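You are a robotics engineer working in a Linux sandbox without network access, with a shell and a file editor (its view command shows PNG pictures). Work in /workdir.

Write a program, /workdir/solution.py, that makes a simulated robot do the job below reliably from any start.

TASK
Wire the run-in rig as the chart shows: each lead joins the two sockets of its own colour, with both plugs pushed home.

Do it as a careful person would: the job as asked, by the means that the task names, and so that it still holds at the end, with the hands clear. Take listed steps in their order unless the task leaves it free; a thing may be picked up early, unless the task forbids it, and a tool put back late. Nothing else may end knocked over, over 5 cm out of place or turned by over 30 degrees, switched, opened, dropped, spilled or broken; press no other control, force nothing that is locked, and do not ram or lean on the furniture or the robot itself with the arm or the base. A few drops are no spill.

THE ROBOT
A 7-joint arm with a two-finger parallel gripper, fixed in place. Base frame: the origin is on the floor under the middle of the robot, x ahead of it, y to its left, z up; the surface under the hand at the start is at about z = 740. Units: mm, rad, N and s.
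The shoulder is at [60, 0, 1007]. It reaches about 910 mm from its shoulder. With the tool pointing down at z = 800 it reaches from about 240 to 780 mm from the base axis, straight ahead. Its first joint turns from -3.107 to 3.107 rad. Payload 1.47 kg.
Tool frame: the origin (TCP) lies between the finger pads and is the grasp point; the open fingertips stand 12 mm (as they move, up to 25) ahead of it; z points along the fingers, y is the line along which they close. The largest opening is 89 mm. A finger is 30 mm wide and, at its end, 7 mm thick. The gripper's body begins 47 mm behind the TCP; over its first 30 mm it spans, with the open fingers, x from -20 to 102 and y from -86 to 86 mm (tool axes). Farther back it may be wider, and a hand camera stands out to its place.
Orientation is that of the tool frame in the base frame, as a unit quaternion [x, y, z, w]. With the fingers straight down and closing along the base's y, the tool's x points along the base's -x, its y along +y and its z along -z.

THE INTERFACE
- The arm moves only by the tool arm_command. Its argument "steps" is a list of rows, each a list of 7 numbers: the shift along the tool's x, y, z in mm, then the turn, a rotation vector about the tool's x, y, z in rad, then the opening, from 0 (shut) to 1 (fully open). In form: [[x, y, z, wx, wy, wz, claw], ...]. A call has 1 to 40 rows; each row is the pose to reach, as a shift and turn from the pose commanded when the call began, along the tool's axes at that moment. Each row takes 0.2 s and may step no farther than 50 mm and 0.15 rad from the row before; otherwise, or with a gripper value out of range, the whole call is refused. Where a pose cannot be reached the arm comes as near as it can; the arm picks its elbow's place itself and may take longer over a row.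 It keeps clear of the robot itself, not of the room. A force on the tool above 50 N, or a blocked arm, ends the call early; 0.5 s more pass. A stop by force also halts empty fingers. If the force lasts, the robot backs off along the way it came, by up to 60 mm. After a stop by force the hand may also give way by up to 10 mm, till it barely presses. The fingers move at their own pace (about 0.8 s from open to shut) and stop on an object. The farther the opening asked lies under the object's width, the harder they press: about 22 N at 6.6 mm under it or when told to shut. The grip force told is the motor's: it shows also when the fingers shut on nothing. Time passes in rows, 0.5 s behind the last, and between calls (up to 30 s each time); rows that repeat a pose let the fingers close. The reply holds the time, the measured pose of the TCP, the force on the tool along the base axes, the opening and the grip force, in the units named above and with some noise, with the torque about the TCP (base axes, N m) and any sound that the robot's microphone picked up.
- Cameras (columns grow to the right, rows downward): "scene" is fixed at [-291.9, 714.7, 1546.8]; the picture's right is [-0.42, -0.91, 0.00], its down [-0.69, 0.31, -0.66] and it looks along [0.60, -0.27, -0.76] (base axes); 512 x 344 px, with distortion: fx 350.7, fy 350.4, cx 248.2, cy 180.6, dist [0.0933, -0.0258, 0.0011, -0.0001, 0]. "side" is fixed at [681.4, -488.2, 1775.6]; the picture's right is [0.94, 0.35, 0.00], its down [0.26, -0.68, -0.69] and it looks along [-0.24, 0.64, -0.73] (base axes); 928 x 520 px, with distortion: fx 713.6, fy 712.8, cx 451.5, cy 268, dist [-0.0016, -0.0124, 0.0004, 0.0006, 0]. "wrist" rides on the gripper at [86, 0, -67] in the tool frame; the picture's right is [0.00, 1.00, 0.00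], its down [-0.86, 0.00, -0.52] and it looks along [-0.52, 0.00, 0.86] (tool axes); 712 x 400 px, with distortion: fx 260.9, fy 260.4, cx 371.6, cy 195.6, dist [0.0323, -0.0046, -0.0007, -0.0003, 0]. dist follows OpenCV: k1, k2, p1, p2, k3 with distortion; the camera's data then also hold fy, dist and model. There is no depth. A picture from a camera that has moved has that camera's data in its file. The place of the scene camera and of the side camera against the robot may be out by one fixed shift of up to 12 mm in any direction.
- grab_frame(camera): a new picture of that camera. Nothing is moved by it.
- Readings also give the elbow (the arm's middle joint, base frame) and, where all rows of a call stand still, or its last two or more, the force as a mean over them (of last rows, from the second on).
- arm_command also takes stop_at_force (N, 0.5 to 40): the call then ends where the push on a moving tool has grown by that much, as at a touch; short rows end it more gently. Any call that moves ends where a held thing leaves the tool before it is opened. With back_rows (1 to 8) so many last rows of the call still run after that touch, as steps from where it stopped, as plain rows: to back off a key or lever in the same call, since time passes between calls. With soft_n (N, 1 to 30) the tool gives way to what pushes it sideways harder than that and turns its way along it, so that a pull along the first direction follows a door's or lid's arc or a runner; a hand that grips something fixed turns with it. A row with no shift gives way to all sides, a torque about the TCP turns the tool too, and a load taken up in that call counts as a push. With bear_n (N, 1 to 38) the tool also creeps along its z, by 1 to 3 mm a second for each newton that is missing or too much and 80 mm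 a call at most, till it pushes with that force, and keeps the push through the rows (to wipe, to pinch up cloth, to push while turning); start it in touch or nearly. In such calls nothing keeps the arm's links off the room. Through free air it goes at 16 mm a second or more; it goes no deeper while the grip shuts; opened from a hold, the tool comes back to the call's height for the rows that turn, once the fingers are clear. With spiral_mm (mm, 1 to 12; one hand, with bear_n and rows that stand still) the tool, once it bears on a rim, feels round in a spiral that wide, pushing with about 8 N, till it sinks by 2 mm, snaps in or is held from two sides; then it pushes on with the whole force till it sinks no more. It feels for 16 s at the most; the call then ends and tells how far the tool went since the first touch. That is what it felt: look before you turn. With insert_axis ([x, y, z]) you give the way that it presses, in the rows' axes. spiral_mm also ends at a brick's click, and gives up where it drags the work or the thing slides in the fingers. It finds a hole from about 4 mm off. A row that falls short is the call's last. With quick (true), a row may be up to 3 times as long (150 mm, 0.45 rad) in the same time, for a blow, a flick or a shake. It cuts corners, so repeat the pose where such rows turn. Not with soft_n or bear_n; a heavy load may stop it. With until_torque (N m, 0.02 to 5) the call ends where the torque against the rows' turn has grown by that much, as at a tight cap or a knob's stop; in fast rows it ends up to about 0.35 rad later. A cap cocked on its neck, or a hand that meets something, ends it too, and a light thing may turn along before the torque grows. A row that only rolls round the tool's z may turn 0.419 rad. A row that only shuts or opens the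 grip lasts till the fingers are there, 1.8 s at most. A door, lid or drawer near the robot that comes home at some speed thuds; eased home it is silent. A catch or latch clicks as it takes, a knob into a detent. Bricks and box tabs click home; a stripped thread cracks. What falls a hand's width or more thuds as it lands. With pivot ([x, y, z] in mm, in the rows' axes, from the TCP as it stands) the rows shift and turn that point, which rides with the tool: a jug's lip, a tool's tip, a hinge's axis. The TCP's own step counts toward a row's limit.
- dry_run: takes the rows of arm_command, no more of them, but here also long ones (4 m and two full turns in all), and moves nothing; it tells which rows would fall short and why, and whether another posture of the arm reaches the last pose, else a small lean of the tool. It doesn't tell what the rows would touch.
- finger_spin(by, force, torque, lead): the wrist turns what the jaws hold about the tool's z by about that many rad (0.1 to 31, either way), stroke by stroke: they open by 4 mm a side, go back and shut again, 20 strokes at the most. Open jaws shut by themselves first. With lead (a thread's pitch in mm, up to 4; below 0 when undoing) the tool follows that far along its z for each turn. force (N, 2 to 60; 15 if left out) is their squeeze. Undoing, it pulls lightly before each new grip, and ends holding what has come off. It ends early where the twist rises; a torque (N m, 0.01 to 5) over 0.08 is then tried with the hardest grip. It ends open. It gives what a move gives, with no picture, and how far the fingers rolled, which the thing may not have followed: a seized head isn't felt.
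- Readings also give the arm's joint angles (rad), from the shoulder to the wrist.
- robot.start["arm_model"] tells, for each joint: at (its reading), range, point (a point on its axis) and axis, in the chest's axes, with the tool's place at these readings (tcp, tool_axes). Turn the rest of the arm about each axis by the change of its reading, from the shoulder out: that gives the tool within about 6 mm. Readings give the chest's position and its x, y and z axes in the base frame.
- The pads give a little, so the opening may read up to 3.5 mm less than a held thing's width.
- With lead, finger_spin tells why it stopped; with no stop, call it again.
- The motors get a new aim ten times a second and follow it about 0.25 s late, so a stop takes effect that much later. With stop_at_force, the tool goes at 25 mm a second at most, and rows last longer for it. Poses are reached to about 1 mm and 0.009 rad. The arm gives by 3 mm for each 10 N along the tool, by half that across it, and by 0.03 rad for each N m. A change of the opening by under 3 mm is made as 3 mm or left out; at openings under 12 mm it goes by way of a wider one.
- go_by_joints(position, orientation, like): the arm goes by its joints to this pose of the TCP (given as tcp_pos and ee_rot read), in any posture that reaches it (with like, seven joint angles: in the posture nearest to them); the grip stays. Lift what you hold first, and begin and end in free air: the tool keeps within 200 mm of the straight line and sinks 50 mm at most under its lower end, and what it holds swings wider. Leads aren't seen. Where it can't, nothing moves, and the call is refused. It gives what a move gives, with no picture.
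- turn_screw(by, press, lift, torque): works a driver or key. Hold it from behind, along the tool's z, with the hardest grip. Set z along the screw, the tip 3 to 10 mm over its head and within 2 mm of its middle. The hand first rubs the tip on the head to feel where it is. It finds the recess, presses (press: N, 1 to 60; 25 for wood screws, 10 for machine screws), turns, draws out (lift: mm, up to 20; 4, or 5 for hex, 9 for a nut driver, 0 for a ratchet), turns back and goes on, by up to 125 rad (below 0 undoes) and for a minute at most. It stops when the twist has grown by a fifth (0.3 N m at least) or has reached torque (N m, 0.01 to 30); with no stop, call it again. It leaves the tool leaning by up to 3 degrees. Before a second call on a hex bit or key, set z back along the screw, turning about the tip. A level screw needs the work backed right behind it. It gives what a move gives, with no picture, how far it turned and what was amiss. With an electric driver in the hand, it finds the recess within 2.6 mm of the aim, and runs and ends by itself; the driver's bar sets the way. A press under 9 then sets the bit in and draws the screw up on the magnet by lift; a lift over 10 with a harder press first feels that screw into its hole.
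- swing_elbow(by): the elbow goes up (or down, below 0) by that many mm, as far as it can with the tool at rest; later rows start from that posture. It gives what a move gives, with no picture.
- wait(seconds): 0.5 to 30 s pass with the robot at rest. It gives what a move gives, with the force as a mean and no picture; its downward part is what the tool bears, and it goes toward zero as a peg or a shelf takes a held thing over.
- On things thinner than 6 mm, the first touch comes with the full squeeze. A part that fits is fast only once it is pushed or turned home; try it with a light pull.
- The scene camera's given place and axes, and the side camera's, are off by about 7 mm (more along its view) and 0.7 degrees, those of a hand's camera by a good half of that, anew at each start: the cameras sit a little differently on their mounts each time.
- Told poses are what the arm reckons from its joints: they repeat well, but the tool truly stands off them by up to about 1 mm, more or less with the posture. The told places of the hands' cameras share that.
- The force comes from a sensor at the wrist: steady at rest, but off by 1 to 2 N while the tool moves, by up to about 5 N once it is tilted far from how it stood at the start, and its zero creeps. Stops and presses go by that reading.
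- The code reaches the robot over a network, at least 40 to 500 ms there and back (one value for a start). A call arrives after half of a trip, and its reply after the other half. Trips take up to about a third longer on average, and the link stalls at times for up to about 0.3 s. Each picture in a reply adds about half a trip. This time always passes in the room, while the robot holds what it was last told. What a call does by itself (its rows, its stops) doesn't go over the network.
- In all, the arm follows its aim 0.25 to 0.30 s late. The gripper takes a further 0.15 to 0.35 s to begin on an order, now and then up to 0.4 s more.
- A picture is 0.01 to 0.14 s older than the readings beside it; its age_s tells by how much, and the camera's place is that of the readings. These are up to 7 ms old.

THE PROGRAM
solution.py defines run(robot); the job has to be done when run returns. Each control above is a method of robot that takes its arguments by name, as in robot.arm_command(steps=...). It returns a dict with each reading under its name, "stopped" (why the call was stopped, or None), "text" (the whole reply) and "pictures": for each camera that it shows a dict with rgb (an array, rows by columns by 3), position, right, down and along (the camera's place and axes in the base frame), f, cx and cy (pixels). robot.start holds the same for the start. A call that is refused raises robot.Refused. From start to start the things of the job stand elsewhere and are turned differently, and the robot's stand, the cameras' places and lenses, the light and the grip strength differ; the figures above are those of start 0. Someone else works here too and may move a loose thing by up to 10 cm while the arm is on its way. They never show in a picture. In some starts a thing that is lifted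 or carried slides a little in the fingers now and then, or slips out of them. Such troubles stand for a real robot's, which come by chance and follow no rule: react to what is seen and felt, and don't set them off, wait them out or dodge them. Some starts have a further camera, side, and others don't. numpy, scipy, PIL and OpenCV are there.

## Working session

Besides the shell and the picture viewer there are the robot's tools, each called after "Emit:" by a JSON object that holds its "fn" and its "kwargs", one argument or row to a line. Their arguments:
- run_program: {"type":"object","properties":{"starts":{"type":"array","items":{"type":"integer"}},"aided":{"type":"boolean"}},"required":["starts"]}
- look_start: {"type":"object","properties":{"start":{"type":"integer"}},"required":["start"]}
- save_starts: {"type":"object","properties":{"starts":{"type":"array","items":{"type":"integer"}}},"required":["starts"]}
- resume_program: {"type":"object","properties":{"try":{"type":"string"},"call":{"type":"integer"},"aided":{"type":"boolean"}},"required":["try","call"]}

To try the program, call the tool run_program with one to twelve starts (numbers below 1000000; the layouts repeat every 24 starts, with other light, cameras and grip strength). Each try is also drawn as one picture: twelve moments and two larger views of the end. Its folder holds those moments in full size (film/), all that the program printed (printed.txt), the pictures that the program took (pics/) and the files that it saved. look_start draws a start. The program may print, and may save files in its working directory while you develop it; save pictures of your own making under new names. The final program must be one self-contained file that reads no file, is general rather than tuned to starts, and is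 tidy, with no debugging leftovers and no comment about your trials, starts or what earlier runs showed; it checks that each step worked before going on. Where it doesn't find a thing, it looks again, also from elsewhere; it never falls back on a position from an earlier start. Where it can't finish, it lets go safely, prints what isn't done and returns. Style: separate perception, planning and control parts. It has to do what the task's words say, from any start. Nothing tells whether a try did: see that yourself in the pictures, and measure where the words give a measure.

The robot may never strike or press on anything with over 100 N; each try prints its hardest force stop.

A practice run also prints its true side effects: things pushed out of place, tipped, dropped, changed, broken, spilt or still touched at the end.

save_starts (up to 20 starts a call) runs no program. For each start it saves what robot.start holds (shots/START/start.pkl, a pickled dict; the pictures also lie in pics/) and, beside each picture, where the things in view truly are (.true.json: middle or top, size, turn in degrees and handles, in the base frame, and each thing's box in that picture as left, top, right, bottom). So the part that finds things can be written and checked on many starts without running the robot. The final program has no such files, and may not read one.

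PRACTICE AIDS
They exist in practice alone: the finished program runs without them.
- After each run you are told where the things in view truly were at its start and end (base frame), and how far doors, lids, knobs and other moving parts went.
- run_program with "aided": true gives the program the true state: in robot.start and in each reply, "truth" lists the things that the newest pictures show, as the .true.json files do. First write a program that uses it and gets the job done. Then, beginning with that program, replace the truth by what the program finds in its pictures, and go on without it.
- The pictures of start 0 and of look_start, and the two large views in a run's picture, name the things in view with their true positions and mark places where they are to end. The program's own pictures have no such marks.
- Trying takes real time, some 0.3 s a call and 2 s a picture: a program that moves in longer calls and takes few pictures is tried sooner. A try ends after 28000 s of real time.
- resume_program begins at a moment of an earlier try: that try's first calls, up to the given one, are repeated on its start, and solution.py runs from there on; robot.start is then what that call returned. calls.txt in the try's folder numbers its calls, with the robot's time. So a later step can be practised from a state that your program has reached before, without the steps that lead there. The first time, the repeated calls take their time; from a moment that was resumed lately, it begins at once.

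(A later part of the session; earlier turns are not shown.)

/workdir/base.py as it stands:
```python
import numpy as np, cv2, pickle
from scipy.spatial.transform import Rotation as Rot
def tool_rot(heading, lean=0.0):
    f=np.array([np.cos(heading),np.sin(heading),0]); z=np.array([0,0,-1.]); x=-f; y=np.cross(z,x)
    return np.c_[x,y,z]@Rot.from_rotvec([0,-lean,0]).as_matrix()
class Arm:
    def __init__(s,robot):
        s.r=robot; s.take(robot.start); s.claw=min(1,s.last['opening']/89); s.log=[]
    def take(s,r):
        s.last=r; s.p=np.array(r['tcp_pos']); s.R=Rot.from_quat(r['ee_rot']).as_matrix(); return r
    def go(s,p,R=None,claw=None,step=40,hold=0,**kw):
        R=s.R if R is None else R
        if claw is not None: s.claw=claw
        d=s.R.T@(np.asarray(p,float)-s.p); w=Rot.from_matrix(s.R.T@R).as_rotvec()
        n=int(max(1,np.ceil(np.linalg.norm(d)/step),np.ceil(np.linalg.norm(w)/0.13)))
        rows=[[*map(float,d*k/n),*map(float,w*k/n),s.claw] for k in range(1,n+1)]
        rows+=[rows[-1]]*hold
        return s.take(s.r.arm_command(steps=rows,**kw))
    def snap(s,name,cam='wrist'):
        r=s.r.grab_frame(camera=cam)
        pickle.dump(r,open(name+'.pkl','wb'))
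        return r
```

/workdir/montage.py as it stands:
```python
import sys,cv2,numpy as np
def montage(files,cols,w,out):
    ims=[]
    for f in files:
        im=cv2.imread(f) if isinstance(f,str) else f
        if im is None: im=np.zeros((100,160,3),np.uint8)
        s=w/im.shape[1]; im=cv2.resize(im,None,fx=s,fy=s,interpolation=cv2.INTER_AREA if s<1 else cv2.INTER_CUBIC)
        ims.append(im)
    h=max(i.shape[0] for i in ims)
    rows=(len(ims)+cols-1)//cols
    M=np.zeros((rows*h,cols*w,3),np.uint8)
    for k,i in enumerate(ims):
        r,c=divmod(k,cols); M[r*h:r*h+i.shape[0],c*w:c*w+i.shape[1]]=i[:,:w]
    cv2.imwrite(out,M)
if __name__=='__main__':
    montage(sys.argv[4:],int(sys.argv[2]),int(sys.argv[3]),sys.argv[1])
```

View /workdir/tmp/m.png

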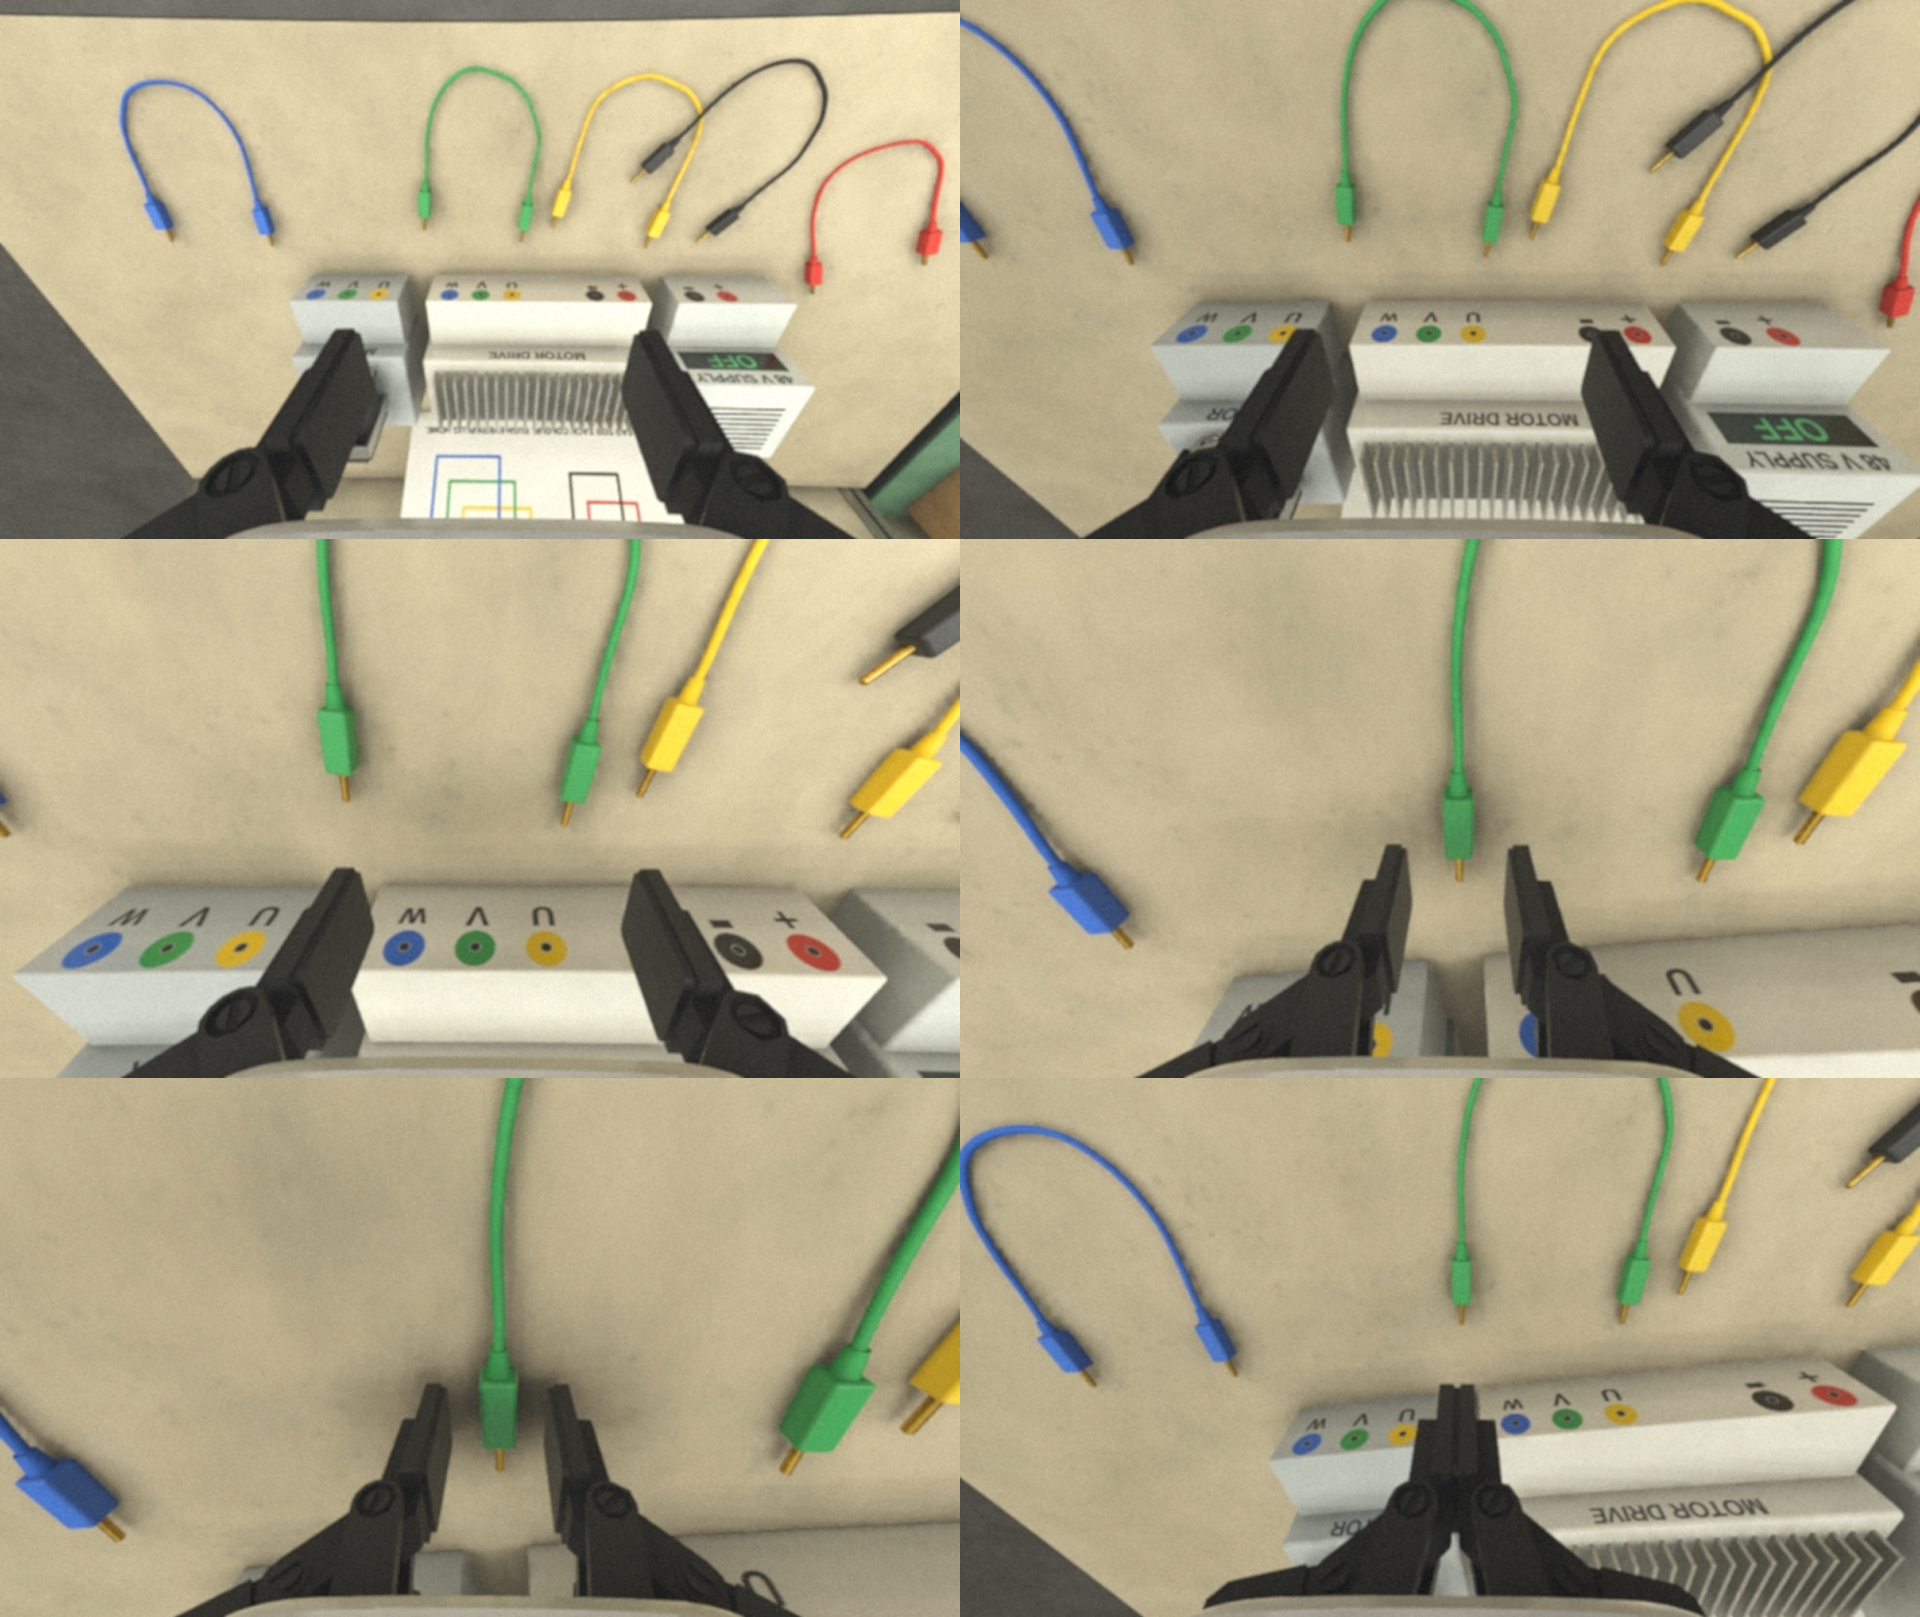

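```bash
cd /workdir; cat > an.py <<'E'
import pickle,cv2,numpy as np
from scipy.spatial.transform import Rotation as Rot
np.set_printoptions(precision=2,suppress=True,linewidth=170)
def load(f,cam='wrist'):
    return pickle.load(open(f,'rb'))['pictures'][cam]
def K(p): return np.array([[p['f'],0,p['cx']],[0,p['fy'],p['cy']],[0,0,1.]])
def RC(p): return np.array([p['right'],p['down'],p['along']]).T
def ray(p,uv):
    n=cv2.undistortPoints(np.array([[uv]],float),K(p),np.array(p['dist'],float))[0,0]
    d=RC(p)@np.r_[n,1]; return np.array(p['position']),d/np.linalg.norm(d)
def onz(p,uv,z):
    o,d=ray(p,uv); return o+d*(z-o[2])/d[2]
def proj(p,X):
    X=(np.atleast_2d(X)-p['position'])@RC(p)
    return cv2.projectPoints(X,np.zeros(3),np.zeros(3),K(p),np.array(p['dist'],float))[0][:,0]
def tri(rays):
    A=np.zeros((3,3));b=np.zeros(3)
    for o,d in rays:
        M=np.eye(3)-np.outer(d,d);A+=M;b+=M@o
    X=np.linalg.solve(A,b)
    return X,[float(np.linalg.norm(np.cross(X-o,d))) for o,d in rays]
def crop(rgb,x0,y0,x1,y1,s=6,grid=10):
    im=cv2.resize(rgb[y0:y1,x0:x1,::-1],None,fx=s,fy=s,interpolation=cv2.INTER_CUBIC)
    if grid:
      for x in range((x0//grid+1)*grid,x1,grid):
        cv2.line(im,(int((x-x0+.5)*s),0),(int((x-x0+.5)*s),8),(0,0,255));cv2.putText(im,str(x),(int((x-x0)*s)-10,20),0,.35,(0,0,255))
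      for y in range((y0//grid+1)*grid,y1,grid):
        cv2.line(im,(0,int((y-y0+.5)*s)),(8,int((y-y0+.5)*s)),(0,0,255));cv2.putText(im,str(y),(10,int((y-y0+.5)*s)+4),0,.35,(0,0,255))
    return im
E
python3 - <<'E'
from an import *
from montage import montage
P=[load(f'runs/002_start0/a{i}.pkl') for i in range(6)]
s=712/960
def m(k,x,y): return ((x-960*(k%2))*s,(y-539*(k//2))*s)
for n,l in dict(dW=[(0,450,295),(1,1384,333),(2,404,947),(5,1515,1423)],dV=[(0,481,295),(1,1429,333),(2,475,947),(5,1567,1419)],dU=[(0,512,295),(1,1473,333),(2,546,947),(5,1620,1414),(3,1706,1024)],
  dR=[(0,626,296),(1,1637,335),(2,814,952),(5,1834,1395)],mW=[(0,316,294),(1,1191,333),(2,92,949),(5,1307,1444)],sR=[(0,727,297),(1,1783,337)],sB=[(0,694,296),(1,1736,336)],
  topc=[(0,652,302),(1,1675,348),(2,886,979),(5,1895,1407)], tip=[(0,425,229),(1,1349,241),(2,346,801),(3,1459,881),(4,500,1470)],supt=[(0,797,304),(1,1890,350)]).items():
    X,e=tri([ray(P[k],m(k,x,y)) for k,x,y in l]); print(n,X,np.array(e))
a=crop(P[4]['rgb'],300,180,450,330,6); b=crop(P[2]['rgb'],270,240,420,390,6)
cv2.imwrite('tmp/m.png',np.hstack([a,b]))
E
```

```text
dW [490.57 400.29 773.29] [2.16 1.04 1.45 0.54]
dV [464.28 427.5  773.  ] [1.43 1.22 1.3  0.91]
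dU [436.33 452.26 775.74] [1.42 1.4  1.04 0.79 1.17]
dR [339.25 547.33 778.17] [1.01 0.87 0.68 0.31]
mW [600.18 286.64 774.99] [2.11 0.82 1.37 1.68]
sR [256.98 634.79 775.16] [0.58 0.58]
sB [283.42 604.95 776.86] [0.51 0.51]
topc [322.52 566.17 790.68] [1.21 0.85 0.16 1.03]
tip [463.46 330.27 735.98] [2.94 1.86 0.79 2.14 2.26]
supt [207.21 683.58 789.33] [0.27 0.27]
```

View /workdir/tmp/m.png

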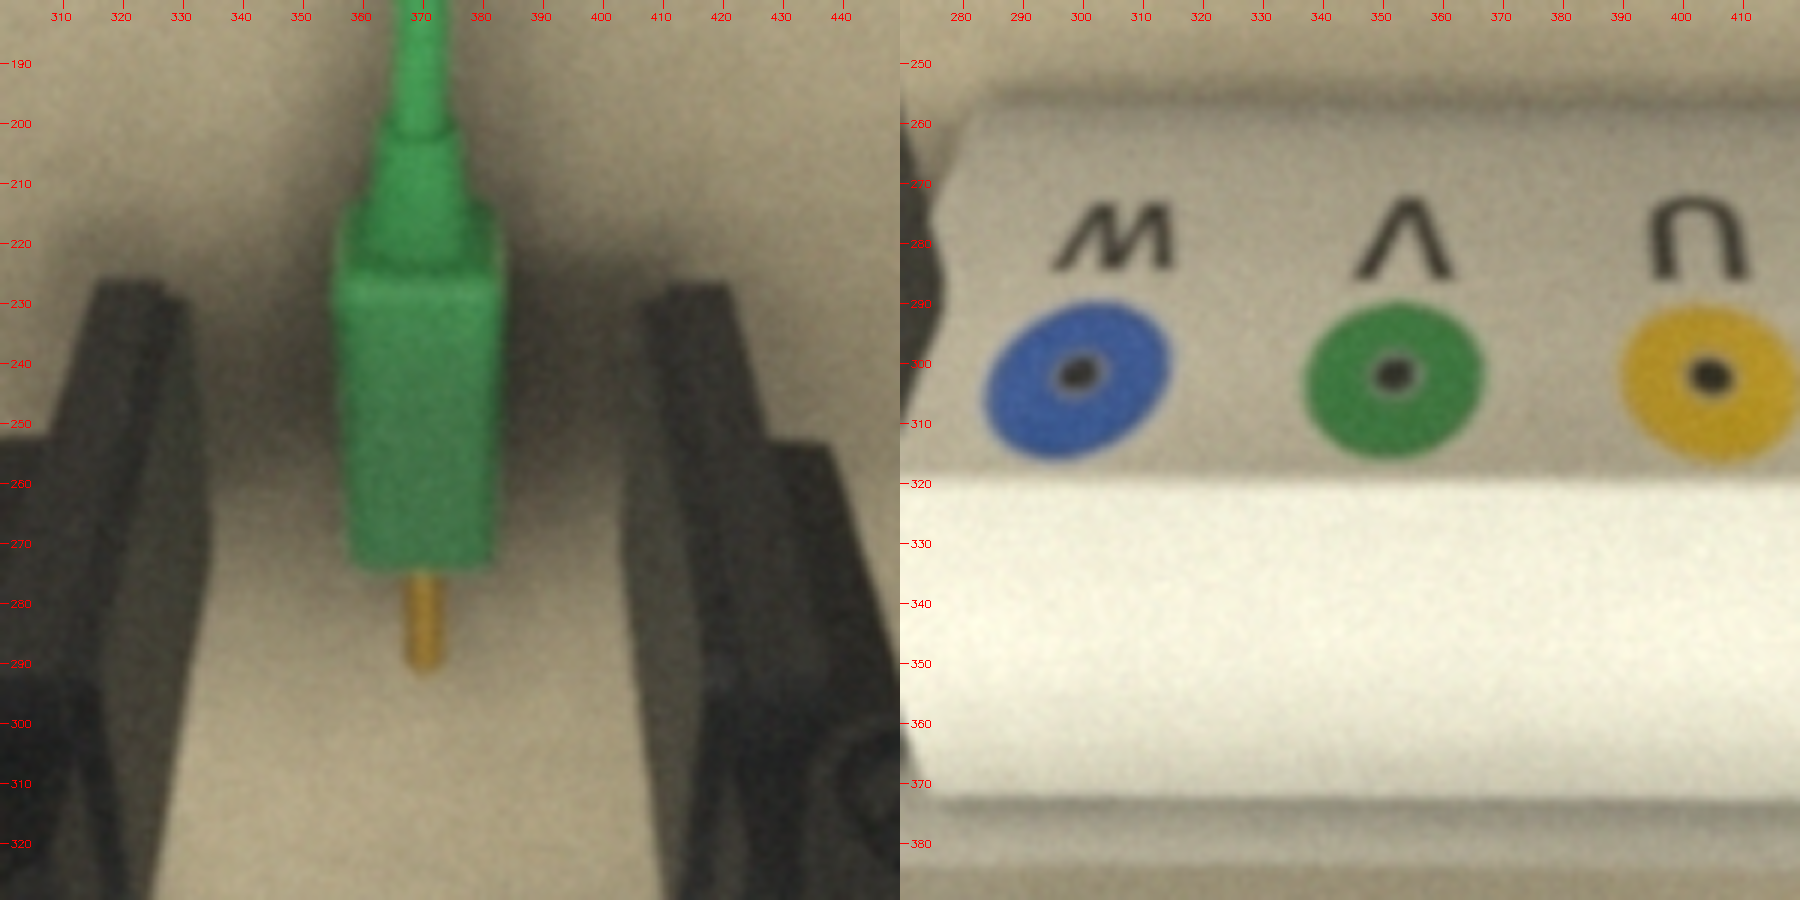

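```bash
cd /workdir; cat base.py > solution.py; cat >> solution.py <<'E'
def brief(a,tag):
    r=a.last; f=-a.R[:,0]
    print(tag,'t',r['t'],r['tcp_pos'],'head %.1f'%np.degrees(np.arctan2(f[1],f[0])),'tilt %.1f'%np.degrees(np.arccos(-a.R[2,2])),r['joint angles'],r['elbow'],r['stopped'])
def run(robot):
    a=Arm(robot)
    h=np.radians(45)
    a.go([400,380,900],tool_rot(h)); brief(a,'a')
    for d in (55,65,75,85,95,105):
        r=a.go([400,380,900],tool_rot(np.radians(d))); brief(a,d)
    print(r['text'])
    a.go([400,380,900],tool_rot(h)); brief(a,'back')
    r=robot.dry_run(steps=[[0,0,0,0,0,-0.3,1],[0,0,0,0,0,-0.6,1],[0,0,0,0,0,-0.9,1],[0,0,0,0,0,-1.2,1]]); print(r)
    r=robot.dry_run(steps=[[0,0,0,0,0,0.3,1]]); print(r)
    q=list(a.last['joint angles']); q[6]=3.0; q[2]=0; q[4]=0;q[0]=0.8
    R=tool_rot(np.radians(60))
    r=robot.go_by_joints(position=[400,380,900],orientation=list(map(float,Rot.from_matrix(R).as_quat())),like=q); a.take(r); brief(a,'flip'); print(r['text'])
    for d in (45,35,25,15,5,-5):
        r=a.go([400,380,900],tool_rot(np.radians(d))); brief(a,d)
    a.go([400,380,900],tool_rot(np.radians(60))); brief(a,'back')
    r=robot.swing_elbow(by=-60); a.take(r); brief(a,'swing')
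    r=robot.swing_elbow(by=100); a.take(r); brief(a,'swing')
    for x in (600,650,700,750,800,850,900):
        a.go([x,0,790],tool_rot(np.radians(50))) if x>600 else (a.go([x,0,900],tool_rot(np.radians(50))))
        brief(a,x)
    print(a.last['text'])
E
```

```text
(no output)
```

Emit:
{"fn": "run_program", "kwargs": {
  "starts": [0]
}}

```text
start 0: the program ran to its end; ended at 40 s after 27 calls; force stops 0; side effects: none; picture: runs/003_start0/film.png
truly, at the start (base frame, mm): red lead middle [74.0, 641.0, 743.0]; red plug middle [58.0, 751.0, 746.0], turned -23.0 degrees; red plug middle [165.0, 706.0, 746.0], turned -23.0 degrees; black lead middle [121.0, 495.0, 743.0]; black plug middle [211.0, 562.0, 746.0], turned -84.0 degrees; black plug middle [223.0, 447.0, 747.0], turned -85.0 degrees; yellow lead middle [212.0, 413.0, 743.0]; yellow plug middle [262.0, 513.0, 746.0], turned -58.0 degrees; yellow plug middle [324.0, 415.0, 746.0], turned -58.0 degrees; green lead middle [324.0, 295.0, 743.0]; green plug middle [365.0, 400.0, 746.0], turned -53.0 degrees; green plug middle [435.0, 307.0, 746.0], turned -53.0 degrees; blue lead middle [553.0, 83.0, 743.0]; blue plug middle [585.0, 190.0, 746.0], turned -48.0 degrees; blue plug middle [663.0, 104.0, 746.0], turned -48.0 degrees
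truly, at the end (base frame, mm): red lead middle [74.0, 641.0, 743.0]; red plug middle [58.0, 751.0, 746.0], turned -23.0 degrees; red plug middle [165.0, 706.0, 746.0], turned -23.0 degrees; black lead middle [121.0, 495.0, 743.0]; black plug middle [211.0, 562.0, 746.0], turned -84.0 degrees; black plug middle [223.0, 447.0, 747.0], turned -85.0 degrees; yellow lead middle [212.0, 413.0, 743.0]; yellow plug middle [262.0, 513.0, 746.0], turned -58.0 degrees; yellow plug middle [324.0, 415.0, 746.0], turned -58.0 degrees; green lead middle [324.0, 295.0, 743.0]; green plug middle [365.0, 400.0, 746.0], turned -53.0 degrees; green plug middle [435.0, 307.0, 746.0], turned -53.0 degrees; blue lead middle [553.0, 83.0, 743.0]; blue plug middle [585.0, 190.0, 746.0], turned -48.0 degrees; blue plug middle [663.0, 104.0, 746.0], turned -48.0 degrees
759, 1.185, 2.679] [23.9, 200.1, 1224.0] None
35 t 19.1 [400.3, 380.2, 900.4] head 35.0 tilt 0.3 [2.012, 0.733, -1.417, 1.932, 0.785, 1.206, 2.833] [21.0, 205.0, 1219.1] None
25 t 20.9 [400.0, 379.9, 899.6] head 25.0 tilt 0.3 [2.023, 0.759, -1.438, 1.939, 0.819, 1.216, 2.988] [15.9, 208.9, 1214.9] None
15 t 22.6 [399.8, 380.8, 899.4] head 15.2 tilt 0.3 [2.032, 0.977, -1.564, 1.908, 1.002, 1.382, 3.06] [-1.2, 240.9, 1171.0] None
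5 t 23.7 [398.8, 378.0, 900.1] head 5.8 tilt 0.8 [1.824, 1.805, -2.105, 1.887, 1.642, 2.131, 3.061] [30.9, 293.0, 964.9] None
-5 t 24.5 [398.9, 377.9, 899.1] head 5.8 tilt 0.0 [1.819, 1.798, -2.1, 1.883, 1.644, 2.136, 3.06] [32.0, 294.0, 967.0] None
back t 26.6 [399.5, 380.7, 900.0] head 60.1 tilt 0.3 [1.841, 1.744, -2.058, 1.869, 1.602, 2.087, 2.115] [26.9, 294.9, 980.9] None
swing t 27.7 [399.7, 380.4, 899.8] head 60.0 tilt 0.2 [1.67, 1.984, -2.299, 1.881, 1.848, 2.351, 2.157] [71.0, 285.1, 920.9] None
swing t 29.2 [399.4, 380.5, 900.3] head 60.0 tilt 0.3 [1.899, 1.614, -1.958, 1.869, 1.497, 1.958, 2.119] [10.9, 294.0, 1014.0] None
600 t 32.0 [600.2, -0.5, 902.0] head 50.2 tilt 0.2 [1.028, 1.461, -1.845, 1.751, 1.412, 1.817, 1.51] [253.1, 222.0, 1053.1] None
650 t 33.3 [650.8, -1.0, 790.2] head 50.1 tilt 0.1 [0.925, 1.59, -1.663, 1.611, 1.587, 1.662, 1.585] [277.8, 203.1, 1006.2] None
700 t 34.4 [699.9, 0.0, 790.2] head 49.5 tilt 0.2 [0.764, 1.58, -1.663, 1.347, 1.599, 1.655, 1.695] [307.8, 165.0, 1008.8] None
750 t 36.1 [749.4, 1.6, 789.3] head 50.1 tilt 0.3 [0.552, 1.552, -1.632, 0.99, 1.588, 1.627, 1.829] [336.9, 108.8, 1016.1] None
800 t 38.0 [782.4, -1.9, 790.1] head 49.9 tilt 0.1 [0.182, 1.529, -1.602, 0.37, 1.585, 1.621, 2.08] [357.0, 1.0, 1020.9] None
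850 t 38.8 [782.4, -0.5, 790.3] head 50.1 tilt 0.1 [0.182, 1.529, -1.602, 0.37, 1.587, 1.623, 2.079] [357.0, 1.0, 1020.9] None
900 t 39.6 [782.4, -0.5, 790.2] head 50.1 tilt 0.1 [0.182, 1.529, -1.602, 0.37, 1.587, 1.623, 2.079] [357.0, 1.0, 1020.9] None
t: 39.6
tcp_pos: [782.4, -0.5, 790.2]
ee_rot: [-0.423, 0.906, 0.001, 0.0]
contact_force: [-0.3, -0.1, -0.2]
moment: [0.02, -0.05, 0.0]
opening: 88.8
grasp_force: 0.0
joint angles: [0.182, 1.529, -1.602, 0.37, 1.587, 1.623, 2.079]
elbow: [357.0, 1.0, 1020.9]
out of reach, approached as far as the arm can: row 1 (row 1: the arm is stretched; short by 39.0 mm and 0.0 rad)
joints allow a turn about the tool's z of: [1.047, -5.061]
chest position: [-0.0, -0.1, 1007.0]
chest axes: [[1.0, 0.0, 0.0], [0.0, 1.0, 0.0], [0.0, 0.0, 1.0]]
```

```bash
cd /workdir; cat runs/003*/printed.txt | head -40
```

```text
a t 2.1 [400.7, 380.2, 900.8] head 45.0 tilt 0.3 [0.677, 0.208, 0.175, 1.984, -0.049, 0.955, -3.051] [140.9, 76.9, 1282.9] None
55 t 3.1 [400.4, 379.6, 899.1] head 54.9 tilt 0.4 [0.012, 0.307, 0.892, 1.991, -0.284, 0.967, -3.058] [179.0, 41.9, 1276.1] None
65 t 4.1 [399.0, 379.6, 900.1] head 65.1 tilt 0.0 [-0.243, 0.492, 1.222, 1.969, -0.536, 1.058, -3.058] [222.0, 10.8, 1257.0] None
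75 t 5.1 [399.7, 380.7, 899.7] head 74.8 tilt 0.1 [-0.339, 0.754, 1.433, 1.936, -0.808, 1.213, -3.054] [272.0, -19.0, 1216.0] None
85 t 6.2 [401.1, 379.6, 900.3] head 85.2 tilt 0.2 [-0.339, 1.164, 1.674, 1.892, -1.154, 1.538, -3.061] [328.9, -39.0, 1128.0] None
95 t 7.2 [398.9, 379.3, 899.2] head 90.6 tilt 0.3 [-0.192, 1.686, 2.009, 1.874, -1.548, 2.023, -3.061] [357.0, -9.0, 995.1] None
105 t 7.9 [399.0, 379.3, 899.4] head 90.6 tilt 0.3 [-0.19, 1.684, 2.009, 1.873, -1.548, 2.023, -3.06] [356.9, -9.0, 995.9] None
t: 7.9
tcp_pos: [399.0, 379.3, 899.4]
ee_rot: [0.711, -0.703, -0.001, 0.002]
contact_force: [0.0, -0.5, 0.1]
moment: [0.07, 0.01, 0.0]
opening: 88.8
grasp_force: 0.1
joint angles: [-0.19, 1.684, 2.009, 1.873, -1.548, 2.023, -3.06]
elbow: [356.9, -9.0, 995.9]
out of reach, approached as far as the arm can: row 1 (row 1: joint 7 at its end (1 is at the shoulder); short by 1.0 mm and 0.122 rad)
joints allow a turn about the tool's z of: [6.109, 0.0]
chest position: [-0.0, -0.1, 1007.0]
chest axes: [[1.0, 0.0, 0.0], [0.0, 1.0, 0.0], [0.0, 0.0, 1.0]]
back t 9.9 [400.7, 380.3, 900.3] head 44.8 tilt 0.2 [-0.194, 1.667, 1.998, 1.868, -1.541, 2.011, -2.264] [357.1, -9.8, 999.9] None
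{'stopped': None, 'text': 'would fall short: row 3, 4 (row 3: joint 7 at its end (1 is at the shoulder); short by 2.0 mm and 0.105 rad; another posture of the arm reaches the last pose)', 'would fall short': 'row 3, 4 (row 3: joint 7 at its end (1 is at the shoulder); short by 2.0 mm and 0.105 rad; another posture of the arm reaches the last pose)', 'pictures': {}}
{'stopped': None, 'text': 'every row is in reach', 'every row is in reach': '', 'pictures': {}}
flip t 16.9 [400.3, 379.6, 900.3] head 60.0 tilt 0.3 [2.002, 0.656, -1.37, 1.95, 0.717, 1.148, 2.438] [28.9, 191.0, 1232.9] None
t: 16.9
tcp_pos: [400.3, 379.6, 900.3]
ee_rot: [-0.5, 0.866, 0.001, 0.002]
contact_force: [-0.3, 0.0, 0.1]
moment: [0.01, -0.04, 0.0]
opening: 88.8
grasp_force: 0.1
joint angles: [2.002, 0.656, -1.37, 1.95, 0.717, 1.148, 2.438]
elbow: [28.9, 191.0, 1232.9]
chest position: [-0.0, -0.1, 1007.0]
chest axes: [[1.0, 0.0001, 0.0], [-0.0001, 1.0, 0.0], [0.0, 0.0, 1.0]]
45 t 18.1 [399.4, 380.6, 899.8] head 44.9 tilt 0.2 [2.009, 0.703, -1.396, 1.939, 0.759, 1.185, 2.679] [23.9, 200.1, 1224.0] None
35 t 19.1 [400.3, 380.2, 900.4] head 35.0 tilt 0.3 [2.012, 0.733, -1.417, 1.932, 0.785, 1.206, 2.833] [21.0, 205.0, 1219.1] None
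25 t 20.9 [400.0, 379.9, 899.6] head 25.0 tilt 0.3 [2.023, 0.759, -1.438, 1.939, 0.819, 1.216, 2.988] [15.9, 208.9, 1214.9] None
15 t 22.6 [399.8, 380.8, 899.4] head 15.2 tilt 0.3 [2.032, 0.977, -1.564, 1.908, 1.002, 1.382, 3.06] [-1.2, 240.9, 1171.0] None
5 t 23.7 [398.8, 378.0, 900.1] head 5.8 tilt 0.8 [1.824, 1.805, -2.105, 1.887, 1.642, 2.131, 3.061] [30.9, 293.0, 964.9] None
```

```bash
cd /workdir; cat base.py > solution.py; cat >> solution.py <<'E'
def run(robot):
    a=Arm(robot)
    T=[t for t in robot.start['truth'] if t['name'] in('yellow plug','green plug','black plug')]
    c=np.mean([t['centre'] for t in T],0); c[2]=0
    h=np.radians(45)
    f=np.array([np.cos(h),np.sin(h),0]); l=np.array([-f[1],f[0],0]); up=np.array([0,0,1.])
    c=c+np.array([0,0,0])
    n=0
    def view(df,dl,z,dh=0,lean=0,roll=0,claw=1):
        nonlocal n
        R=tool_rot(h+np.radians(dh),np.radians(lean))@Rot.from_rotvec([np.radians(roll),0,0]).as_matrix()
        r=a.go(c+f*df+l*dl+up*z,R,claw=claw,hold=1)
        g=robot.grab_frame(camera='wrist')
        pickle.dump(dict(move=r,pic=g['pictures']['wrist'],truth=g.get('truth')),open(f'v{n:02d}.pkl','wb')); n+=1
    view(-60,0,1050)
    view(-20,120,900)
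    view(-20,-120,900)
    view(10,0,850)
    view(0,100,860,dh=-30)
    view(0,-60,860,dh=15)
    view(0,0,900,lean=20)
    view(-20,0,900,lean=-15)
    view(0,0,900,roll=20)
    view(0,0,900,roll=-20)
    view(10,150,850)
    view(10,-150,850)
    view(-60,0,900,claw=0.25)
    view(-60,0,900,claw=0.0)
E
```

```text
(no output)
```

Emit:
{"fn": "run_program", "kwargs": {
  "starts": [0,4,7],
  "aided": true
}}

```text
start 0: the program ran to its end; ended at 28 s after 28 calls; force stops 0; side effects: none; picture: runs/004_start0/film.png
truly, at the start (base frame, mm): red lead middle [74.0, 641.0, 743.0]; red plug middle [58.0, 751.0, 746.0], turned -23.0 degrees; red plug middle [165.0, 706.0, 746.0], turned -23.0 degrees; black lead middle [121.0, 495.0, 743.0]; black plug middle [211.0, 562.0, 746.0], turned -84.0 degrees; black plug middle [223.0, 447.0, 747.0], turned -85.0 degrees; yellow lead middle [212.0, 413.0, 743.0]; yellow plug middle [262.0, 513.0, 746.0], turned -58.0 degrees; yellow plug middle [324.0, 415.0, 746.0], turned -58.0 degrees; green lead middle [324.0, 295.0, 743.0]; green plug middle [365.0, 400.0, 746.0], turned -53.0 degrees; green plug middle [435.0, 307.0, 746.0], turned -53.0 degrees; blue lead middle [553.0, 83.0, 743.0]; blue plug middle [585.0, 190.0, 746.0], turned -48.0 degrees; blue plug middle [663.0, 104.0, 746.0], turned -48.0 degrees
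truly, at the end (base frame, mm): red lead middle [74.0, 641.0, 743.0]; red plug middle [58.0, 751.0, 746.0], turned -23.0 degrees; red plug middle [165.0, 706.0, 746.0], turned -23.0 degrees; black lead middle [121.0, 495.0, 743.0]; black plug middle [211.0, 562.0, 746.0], turned -84.0 degrees; black plug middle [223.0, 447.0, 747.0], turned -85.0 degrees; yellow lead middle [212.0, 413.0, 743.0]; yellow plug middle [262.0, 513.0, 746.0], turned -58.0 degrees; yellow plug middle [324.0, 415.0, 746.0], turned -58.0 degrees; green lead middle [324.0, 295.0, 743.0]; green plug middle [365.0, 400.0, 746.0], turned -53.0 degrees; green plug middle [435.0, 307.0, 746.0], turned -53.0 degrees; blue lead middle [553.0, 83.0, 743.0]; blue plug middle [585.0, 190.0, 746.0], turned -48.0 degrees; blue plug middle [663.0, 104.0, 746.0], turned -48.0 degrees

start 4: the program ran to its end; ended at 32 s after 28 calls; force stops 0; side effects: none; picture: runs/004_start4/film.png
truly, at the start (base frame, mm): red lead middle [207.0, 352.0, 743.0]; red plug middle [255.0, 453.0, 746.0], turned -57.0 degrees; red plug middle [321.0, 352.0, 747.0], turned -60.0 degrees; black lead middle [349.0, 331.0, 743.0]; black plug middle [329.0, 441.0, 746.0], turned -21.0 degrees; black plug middle [438.0, 399.0, 746.0], turned -21.0 degrees; yellow lead middle [539.0, 183.0, 743.0]; yellow plug middle [548.0, 279.0, 746.0], turned -28.0 degrees; yellow plug middle [651.0, 225.0, 746.0], turned -28.0 degrees; green lead middle [541.0, 24.0, 743.0]; green plug middle [531.0, 136.0, 746.0], turned -26.0 degrees; green plug middle [635.0, 85.0, 746.0], turned -26.0 degrees; blue lead middle [743.0, 15.0, 743.0]; blue plug middle [809.0, 105.0, 746.0], turned -68.0 degrees; blue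 plug middle [853.0, -3.0, 746.0], turned -68.0 degrees
truly, at the end (base frame, mm): red lead middle [207.0, 352.0, 743.0]; red plug middle [255.0, 453.0, 746.0], turned -57.0 degrees; red plug middle [321.0, 352.0, 747.0], turned -60.0 degrees; black lead middle [349.0, 331.0, 743.0]; black plug middle [329.0, 441.0, 746.0], turned -21.0 degrees; black plug middle [438.0, 399.0, 746.0], turned -21.0 degrees; yellow lead middle [539.0, 183.0, 743.0]; yellow plug middle [548.0, 279.0, 746.0], turned -28.0 degrees; yellow plug middle [651.0, 225.0, 746.0], turned -28.0 degrees; green lead middle [541.0, 24.0, 743.0]; green plug middle [531.0, 136.0, 746.0], turned -26.0 degrees; green plug middle [635.0, 85.0, 746.0], turned -26.0 degrees; blue lead middle [743.0, 15.0, 743.0]; blue plug middle [809.0, 105.0, 746.0], turned -68.0 degrees; blue plug middle [853.0, -3.0, 746.0], turned -68.0 degrees

start 7: the program ran to its end; ended at 34 s after 28 calls; force stops 0; side effects: none; picture: runs/004_start7/film.png
truly, at the start (base frame, mm): red lead middle [192.0, 342.0, 743.0]; red plug middle [145.0, 443.0, 746.0], turned -6.0 degrees; red plug middle [260.0, 431.0, 746.0], turned -6.0 degrees; black lead middle [412.0, 192.0, 743.0]; black plug middle [371.0, 294.0, 746.0], turned -10.0 degrees; black plug middle [485.0, 280.0, 746.0], turned -12.0 degrees; yellow lead middle [439.0, 221.0, 744.0]; yellow plug middle [457.0, 332.0, 746.0], turned -40.0 degrees; yellow plug middle [545.0, 256.0, 746.0], turned -39.0 degrees; green lead middle [548.0, 102.0, 743.0]; green plug middle [577.0, 210.0, 746.0], turned -46.0 degrees; green plug middle [657.0, 126.0, 746.0], turned -46.0 degrees; blue lead middle [714.0, -29.0, 743.0]; blue plug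 middle [700.0, 82.0, 746.0], turned -24.0 degrees; blue plug middle [806.0, 34.0, 746.0], turned -24.0 degrees
truly, at the end (base frame, mm): red lead middle [192.0, 342.0, 743.0]; red plug middle [145.0, 443.0, 746.0], turned -6.0 degrees; red plug middle [260.0, 431.0, 746.0], turned -6.0 degrees; black lead middle [412.0, 192.0, 743.0]; black plug middle [371.0, 294.0, 746.0], turned -10.0 degrees; black plug middle [485.0, 280.0, 746.0], turned -12.0 degrees; yellow lead middle [439.0, 221.0, 744.0]; yellow plug middle [457.0, 332.0, 746.0], turned -40.0 degrees; yellow plug middle [545.0, 256.0, 746.0], turned -39.0 degrees; green lead middle [548.0, 102.0, 743.0]; green plug middle [577.0, 210.0, 746.0], turned -46.0 degrees; green plug middle [657.0, 126.0, 746.0], turned -46.0 degrees; blue lead middle [714.0, -29.0, 743.0]; blue plug middle [700.0, 82.0, 746.0], turned -24.0 degrees; blue plug middle [806.0, 34.0, 746.0], turned -24.0 degrees
```

```bash
cd /workdir; python3 - <<'E'
from an import *
from montage import montage
for s in (0,4,7):
  for i in range(0,14,2):
    d=pickle.load(open(f'runs/004_start{s}/v{i:02d}.pkl','rb')); p=d['pic']; r=d['move']
    R=Rot.from_quat(r['ee_rot']).as_matrix()
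    print(s,i,R.T@(p['position']-r['tcp_pos']),np.degrees(Rot.from_matrix(R.T@RC(p)).as_euler('ZXY')),p['age_s'])
ims=[pickle.load(open(f'runs/004_start{s}/v{i:02d}.pkl','rb'))['pic']['rgb'][...,::-1].copy() for s in (4,7) for i in (0,1,2,6,8,12)]
montage(ims,3,640,'tmp/m.png')
E
```

```text
0 0 [ 86.24   0.3  -66.83] [ 90.01 -31.27   0.07] 0.08
0 2 [ 86.06   0.08 -67.31] [ 90.02 -31.17   0.09] 0.09
0 4 [ 86.54  -0.12 -66.73] [ 89.99 -31.21   0.16] 0.082
0 6 [ 86.25   0.1  -67.03] [ 90.02 -31.18   0.14] 0.096
0 8 [ 86.32   0.13 -67.46] [ 90.02 -31.21   0.1 ] 0.064
0 10 [ 86.53  -0.01 -66.63] [ 90.07 -31.31   0.08] 0.075
0 12 [ 86.3    0.2  -67.11] [ 89.96 -31.2    0.12] 0.069
4 0 [ 86.27   0.27 -68.01] [ 89.84 -31.19  -0.13] 0.045
4 2 [ 85.63   0.25 -67.7 ] [ 89.77 -31.16  -0.13] 0.013
4 4 [ 86.11  -0.45 -67.59] [ 89.88 -31.19   0.03] 0.016
4 6 [ 85.94  -0.34 -67.75] [ 89.88 -31.16   0.02] 0.024
4 8 [ 86.41   0.12 -67.56] [ 89.9  -31.29  -0.09] 0.023
4 10 [ 86.35  -0.32 -67.9 ] [ 89.94 -31.26   0.  ] 0.017
4 12 [ 85.97  -0.08 -67.48] [ 89.94 -31.12  -0.06] 0.025
7 0 [ 86.55   0.45 -67.69] [ 90.11 -31.21   0.04] 0.125
7 2 [ 87.42   0.66 -67.07] [ 90.02 -31.23  -0.01] 0.109
7 4 [ 86.66   0.43 -67.7 ] [ 90.06 -31.09   0.08] 0.122
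7 6 [ 86.6    0.4  -67.36] [ 90.11 -31.15   0.02] 0.122
7 8 [ 86.66   0.28 -67.58] [ 89.98 -31.09   0.04] 0.131
7 10 [ 86.73   0.41 -67.57] [ 90.06 -31.13   0.04] 0.111
7 12 [ 86.63   0.26 -67.65] [ 90.05 -31.08   0.14] 0.137
```

View /workdir/tmp/m.png

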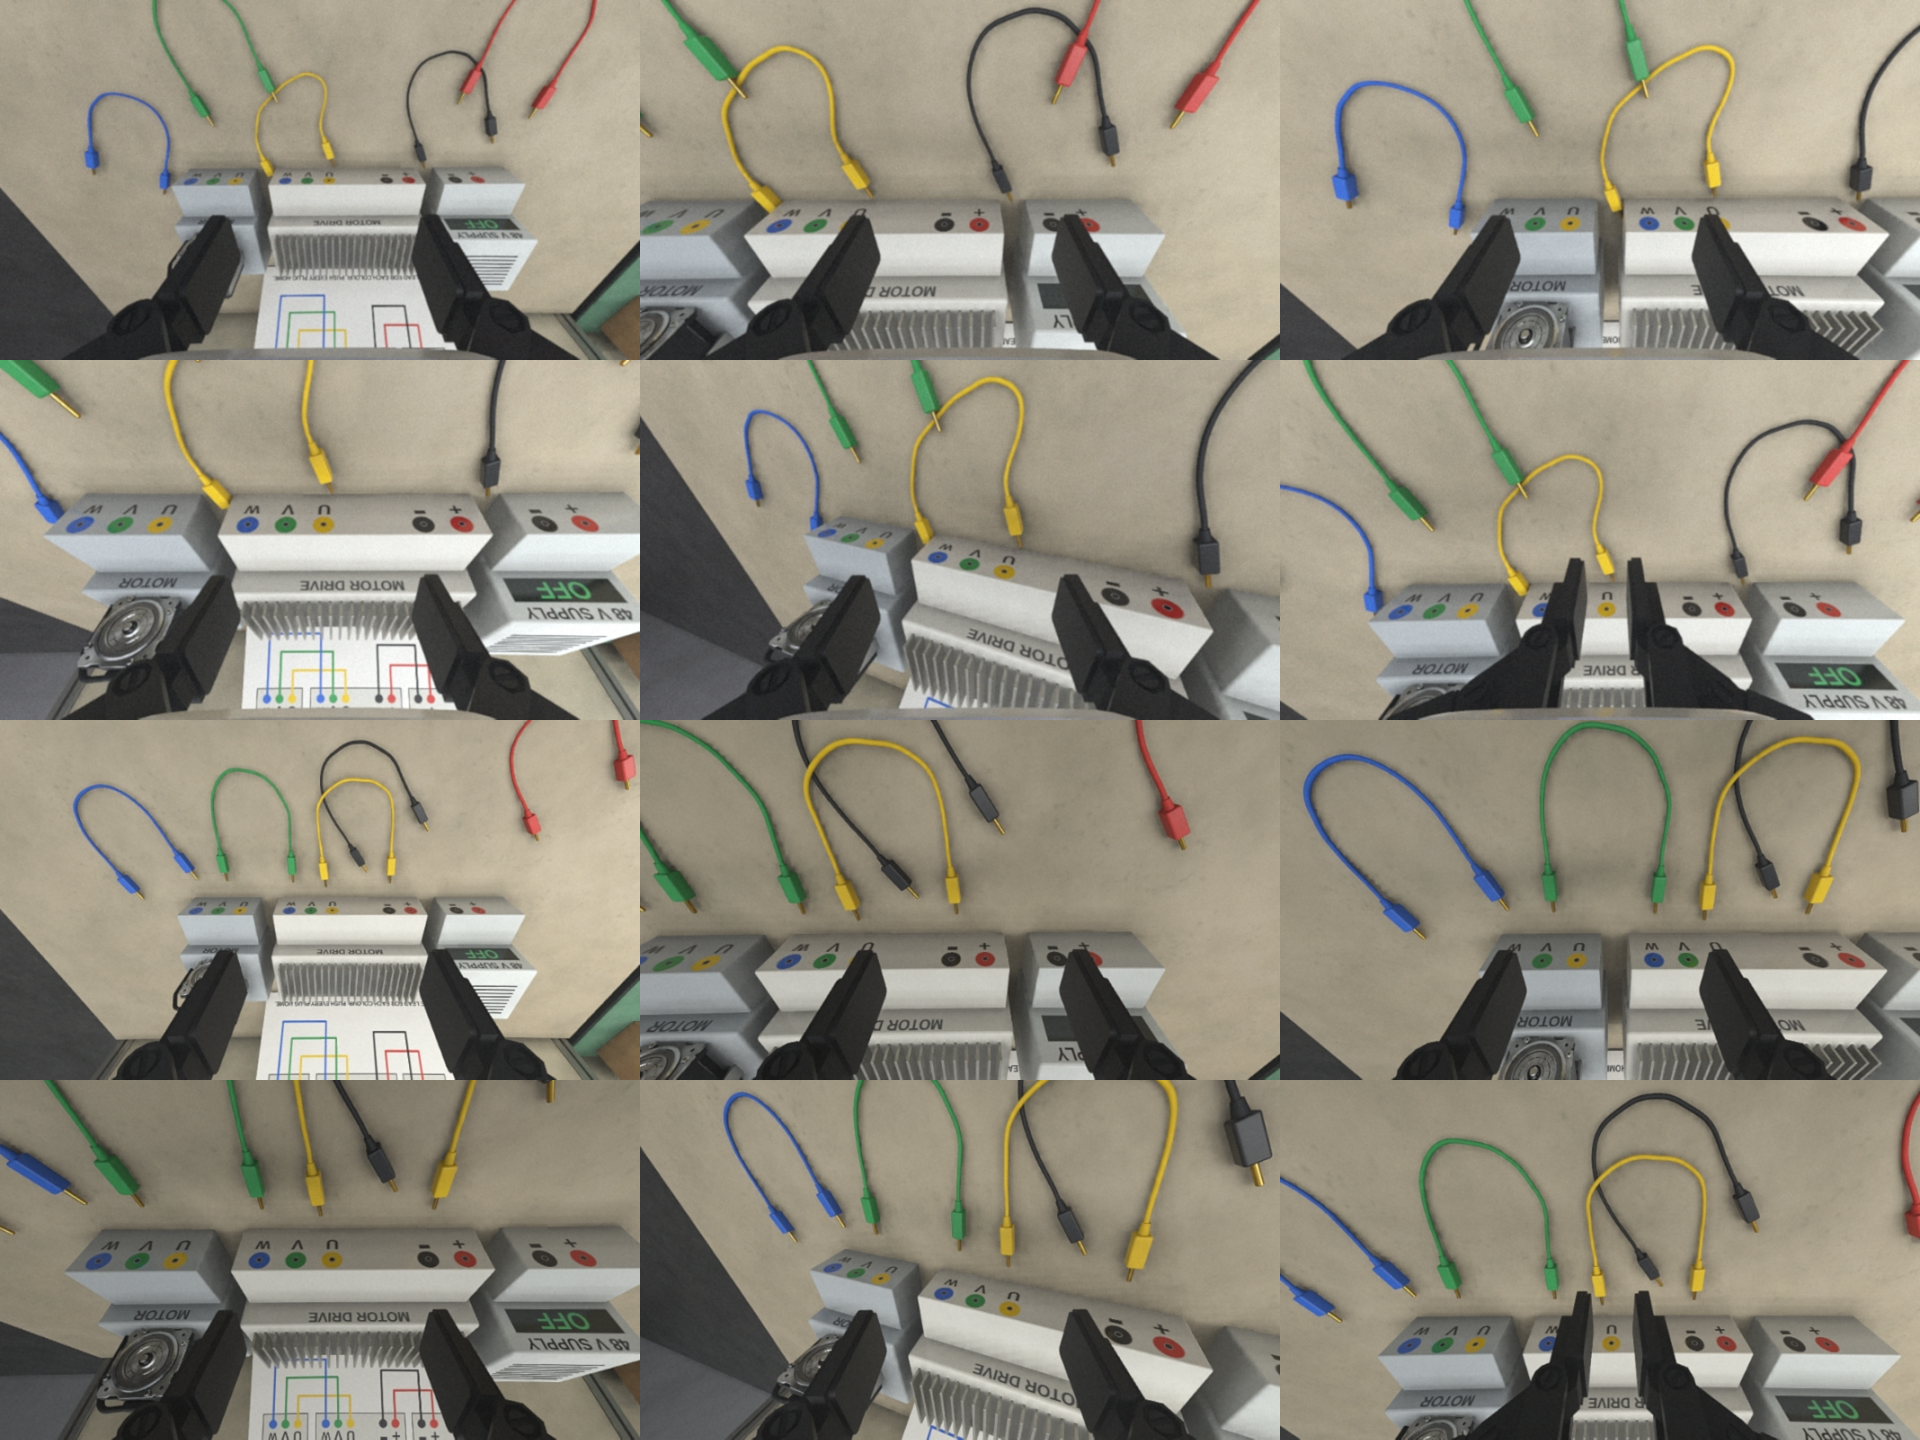

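```bash
cd /workdir; python3 - <<'E'
from an import *
import json,glob
# colours of plugs and table in the saved wrist pictures
for s in range(12):
    d=pickle.load(open(f'shots/{s}/start.pkl','rb')); p=d['pictures']['wrist']; im=p['rgb'].astype(float)
    T=json.load(open(f'shots/{s}/pics/000_wrist.true.json'))['things']
    out={}; tab=[]
    for t in T:
        if 'plug' in t['name'] and 'box' in t:
            x0,y0,x1,y1=t['box']; 
            if y0<3 or x1>708: continue
            P=im[y0:y1,x0:x1].reshape(-1,3); R=im[max(0,y0-12):y1+12,max(0,x0-12):x1+12].reshape(-1,3); tb=np.percentile(R,70,axis=0)
            dd=np.linalg.norm(np.log(P+5)-np.log(tb+5),axis=1); c=np.median(P[dd>np.percentile(dd,75)],0)
            out[t['name'][:3]]=c.round().astype(int).tolist(); tab.append(tb)
    print(s,np.median(tab,0),out)
E
```

```text
0 [213. 199. 163.] {'yel': [217, 183, 81], 'gre': [102, 189, 112], 'blu': [81, 104, 151]}
1 [228. 204. 159.] {'red': [151, 72, 54], 'bla': [71, 65, 52], 'yel': [173, 141, 67], 'gre': [73, 101, 56], 'blu': [75, 86, 119]}
2 [187. 168. 139.] {'red': [138, 62, 51], 'bla': [69, 66, 62], 'yel': [232, 192, 69], 'gre': [80, 143, 87], 'blu': [63, 83, 133]}
3 [194. 182. 152.] {'yel': [222, 190, 77], 'gre': [96, 170, 104], 'blu': [94, 116, 170]}
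4 [196.  186.  164.5] {'bla': [77, 78, 79], 'yel': [203, 172, 66], 'gre': [81, 130, 90], 'blu': [70, 96, 170]}
5 [188.5 166.5 129.5] {'red': [141, 69, 54], 'bla': [66, 61, 51], 'yel': [153, 119, 43], 'gre': [62, 100, 53]}
6 [208.  185.  149.5] {'yel': [252, 208, 72], 'gre': [96, 166, 98], 'blu': [68, 88, 134]}
7 [177.  167.5 144.5] {'bla': [62, 61, 60], 'yel': [214, 183, 65], 'gre': [77, 152, 95], 'blu': [61, 84, 140]}
8 [185. 172. 143.] {'bla': [53, 50, 45], 'yel': [206, 175, 74], 'gre': [82, 160, 95], 'blu': [57, 75, 114]}
9 [193.5 170.  135.5] {'yel': [249, 200, 57], 'gre': [93, 134, 77], 'blu': [72, 88, 136]}
10 [163.3 150.  123. ] {'red': [128, 50, 41], 'bla': [69, 66, 59], 'yel': [201, 165, 52], 'gre': [69, 107, 66], 'blu': [56, 54, 50]}
11 [198. 178. 147.] {'red': [162, 64, 52], 'bla': [73, 69, 63], 'yel': [183, 146, 63], 'gre': [91, 154, 94], 'blu': [82, 103, 163]}
```

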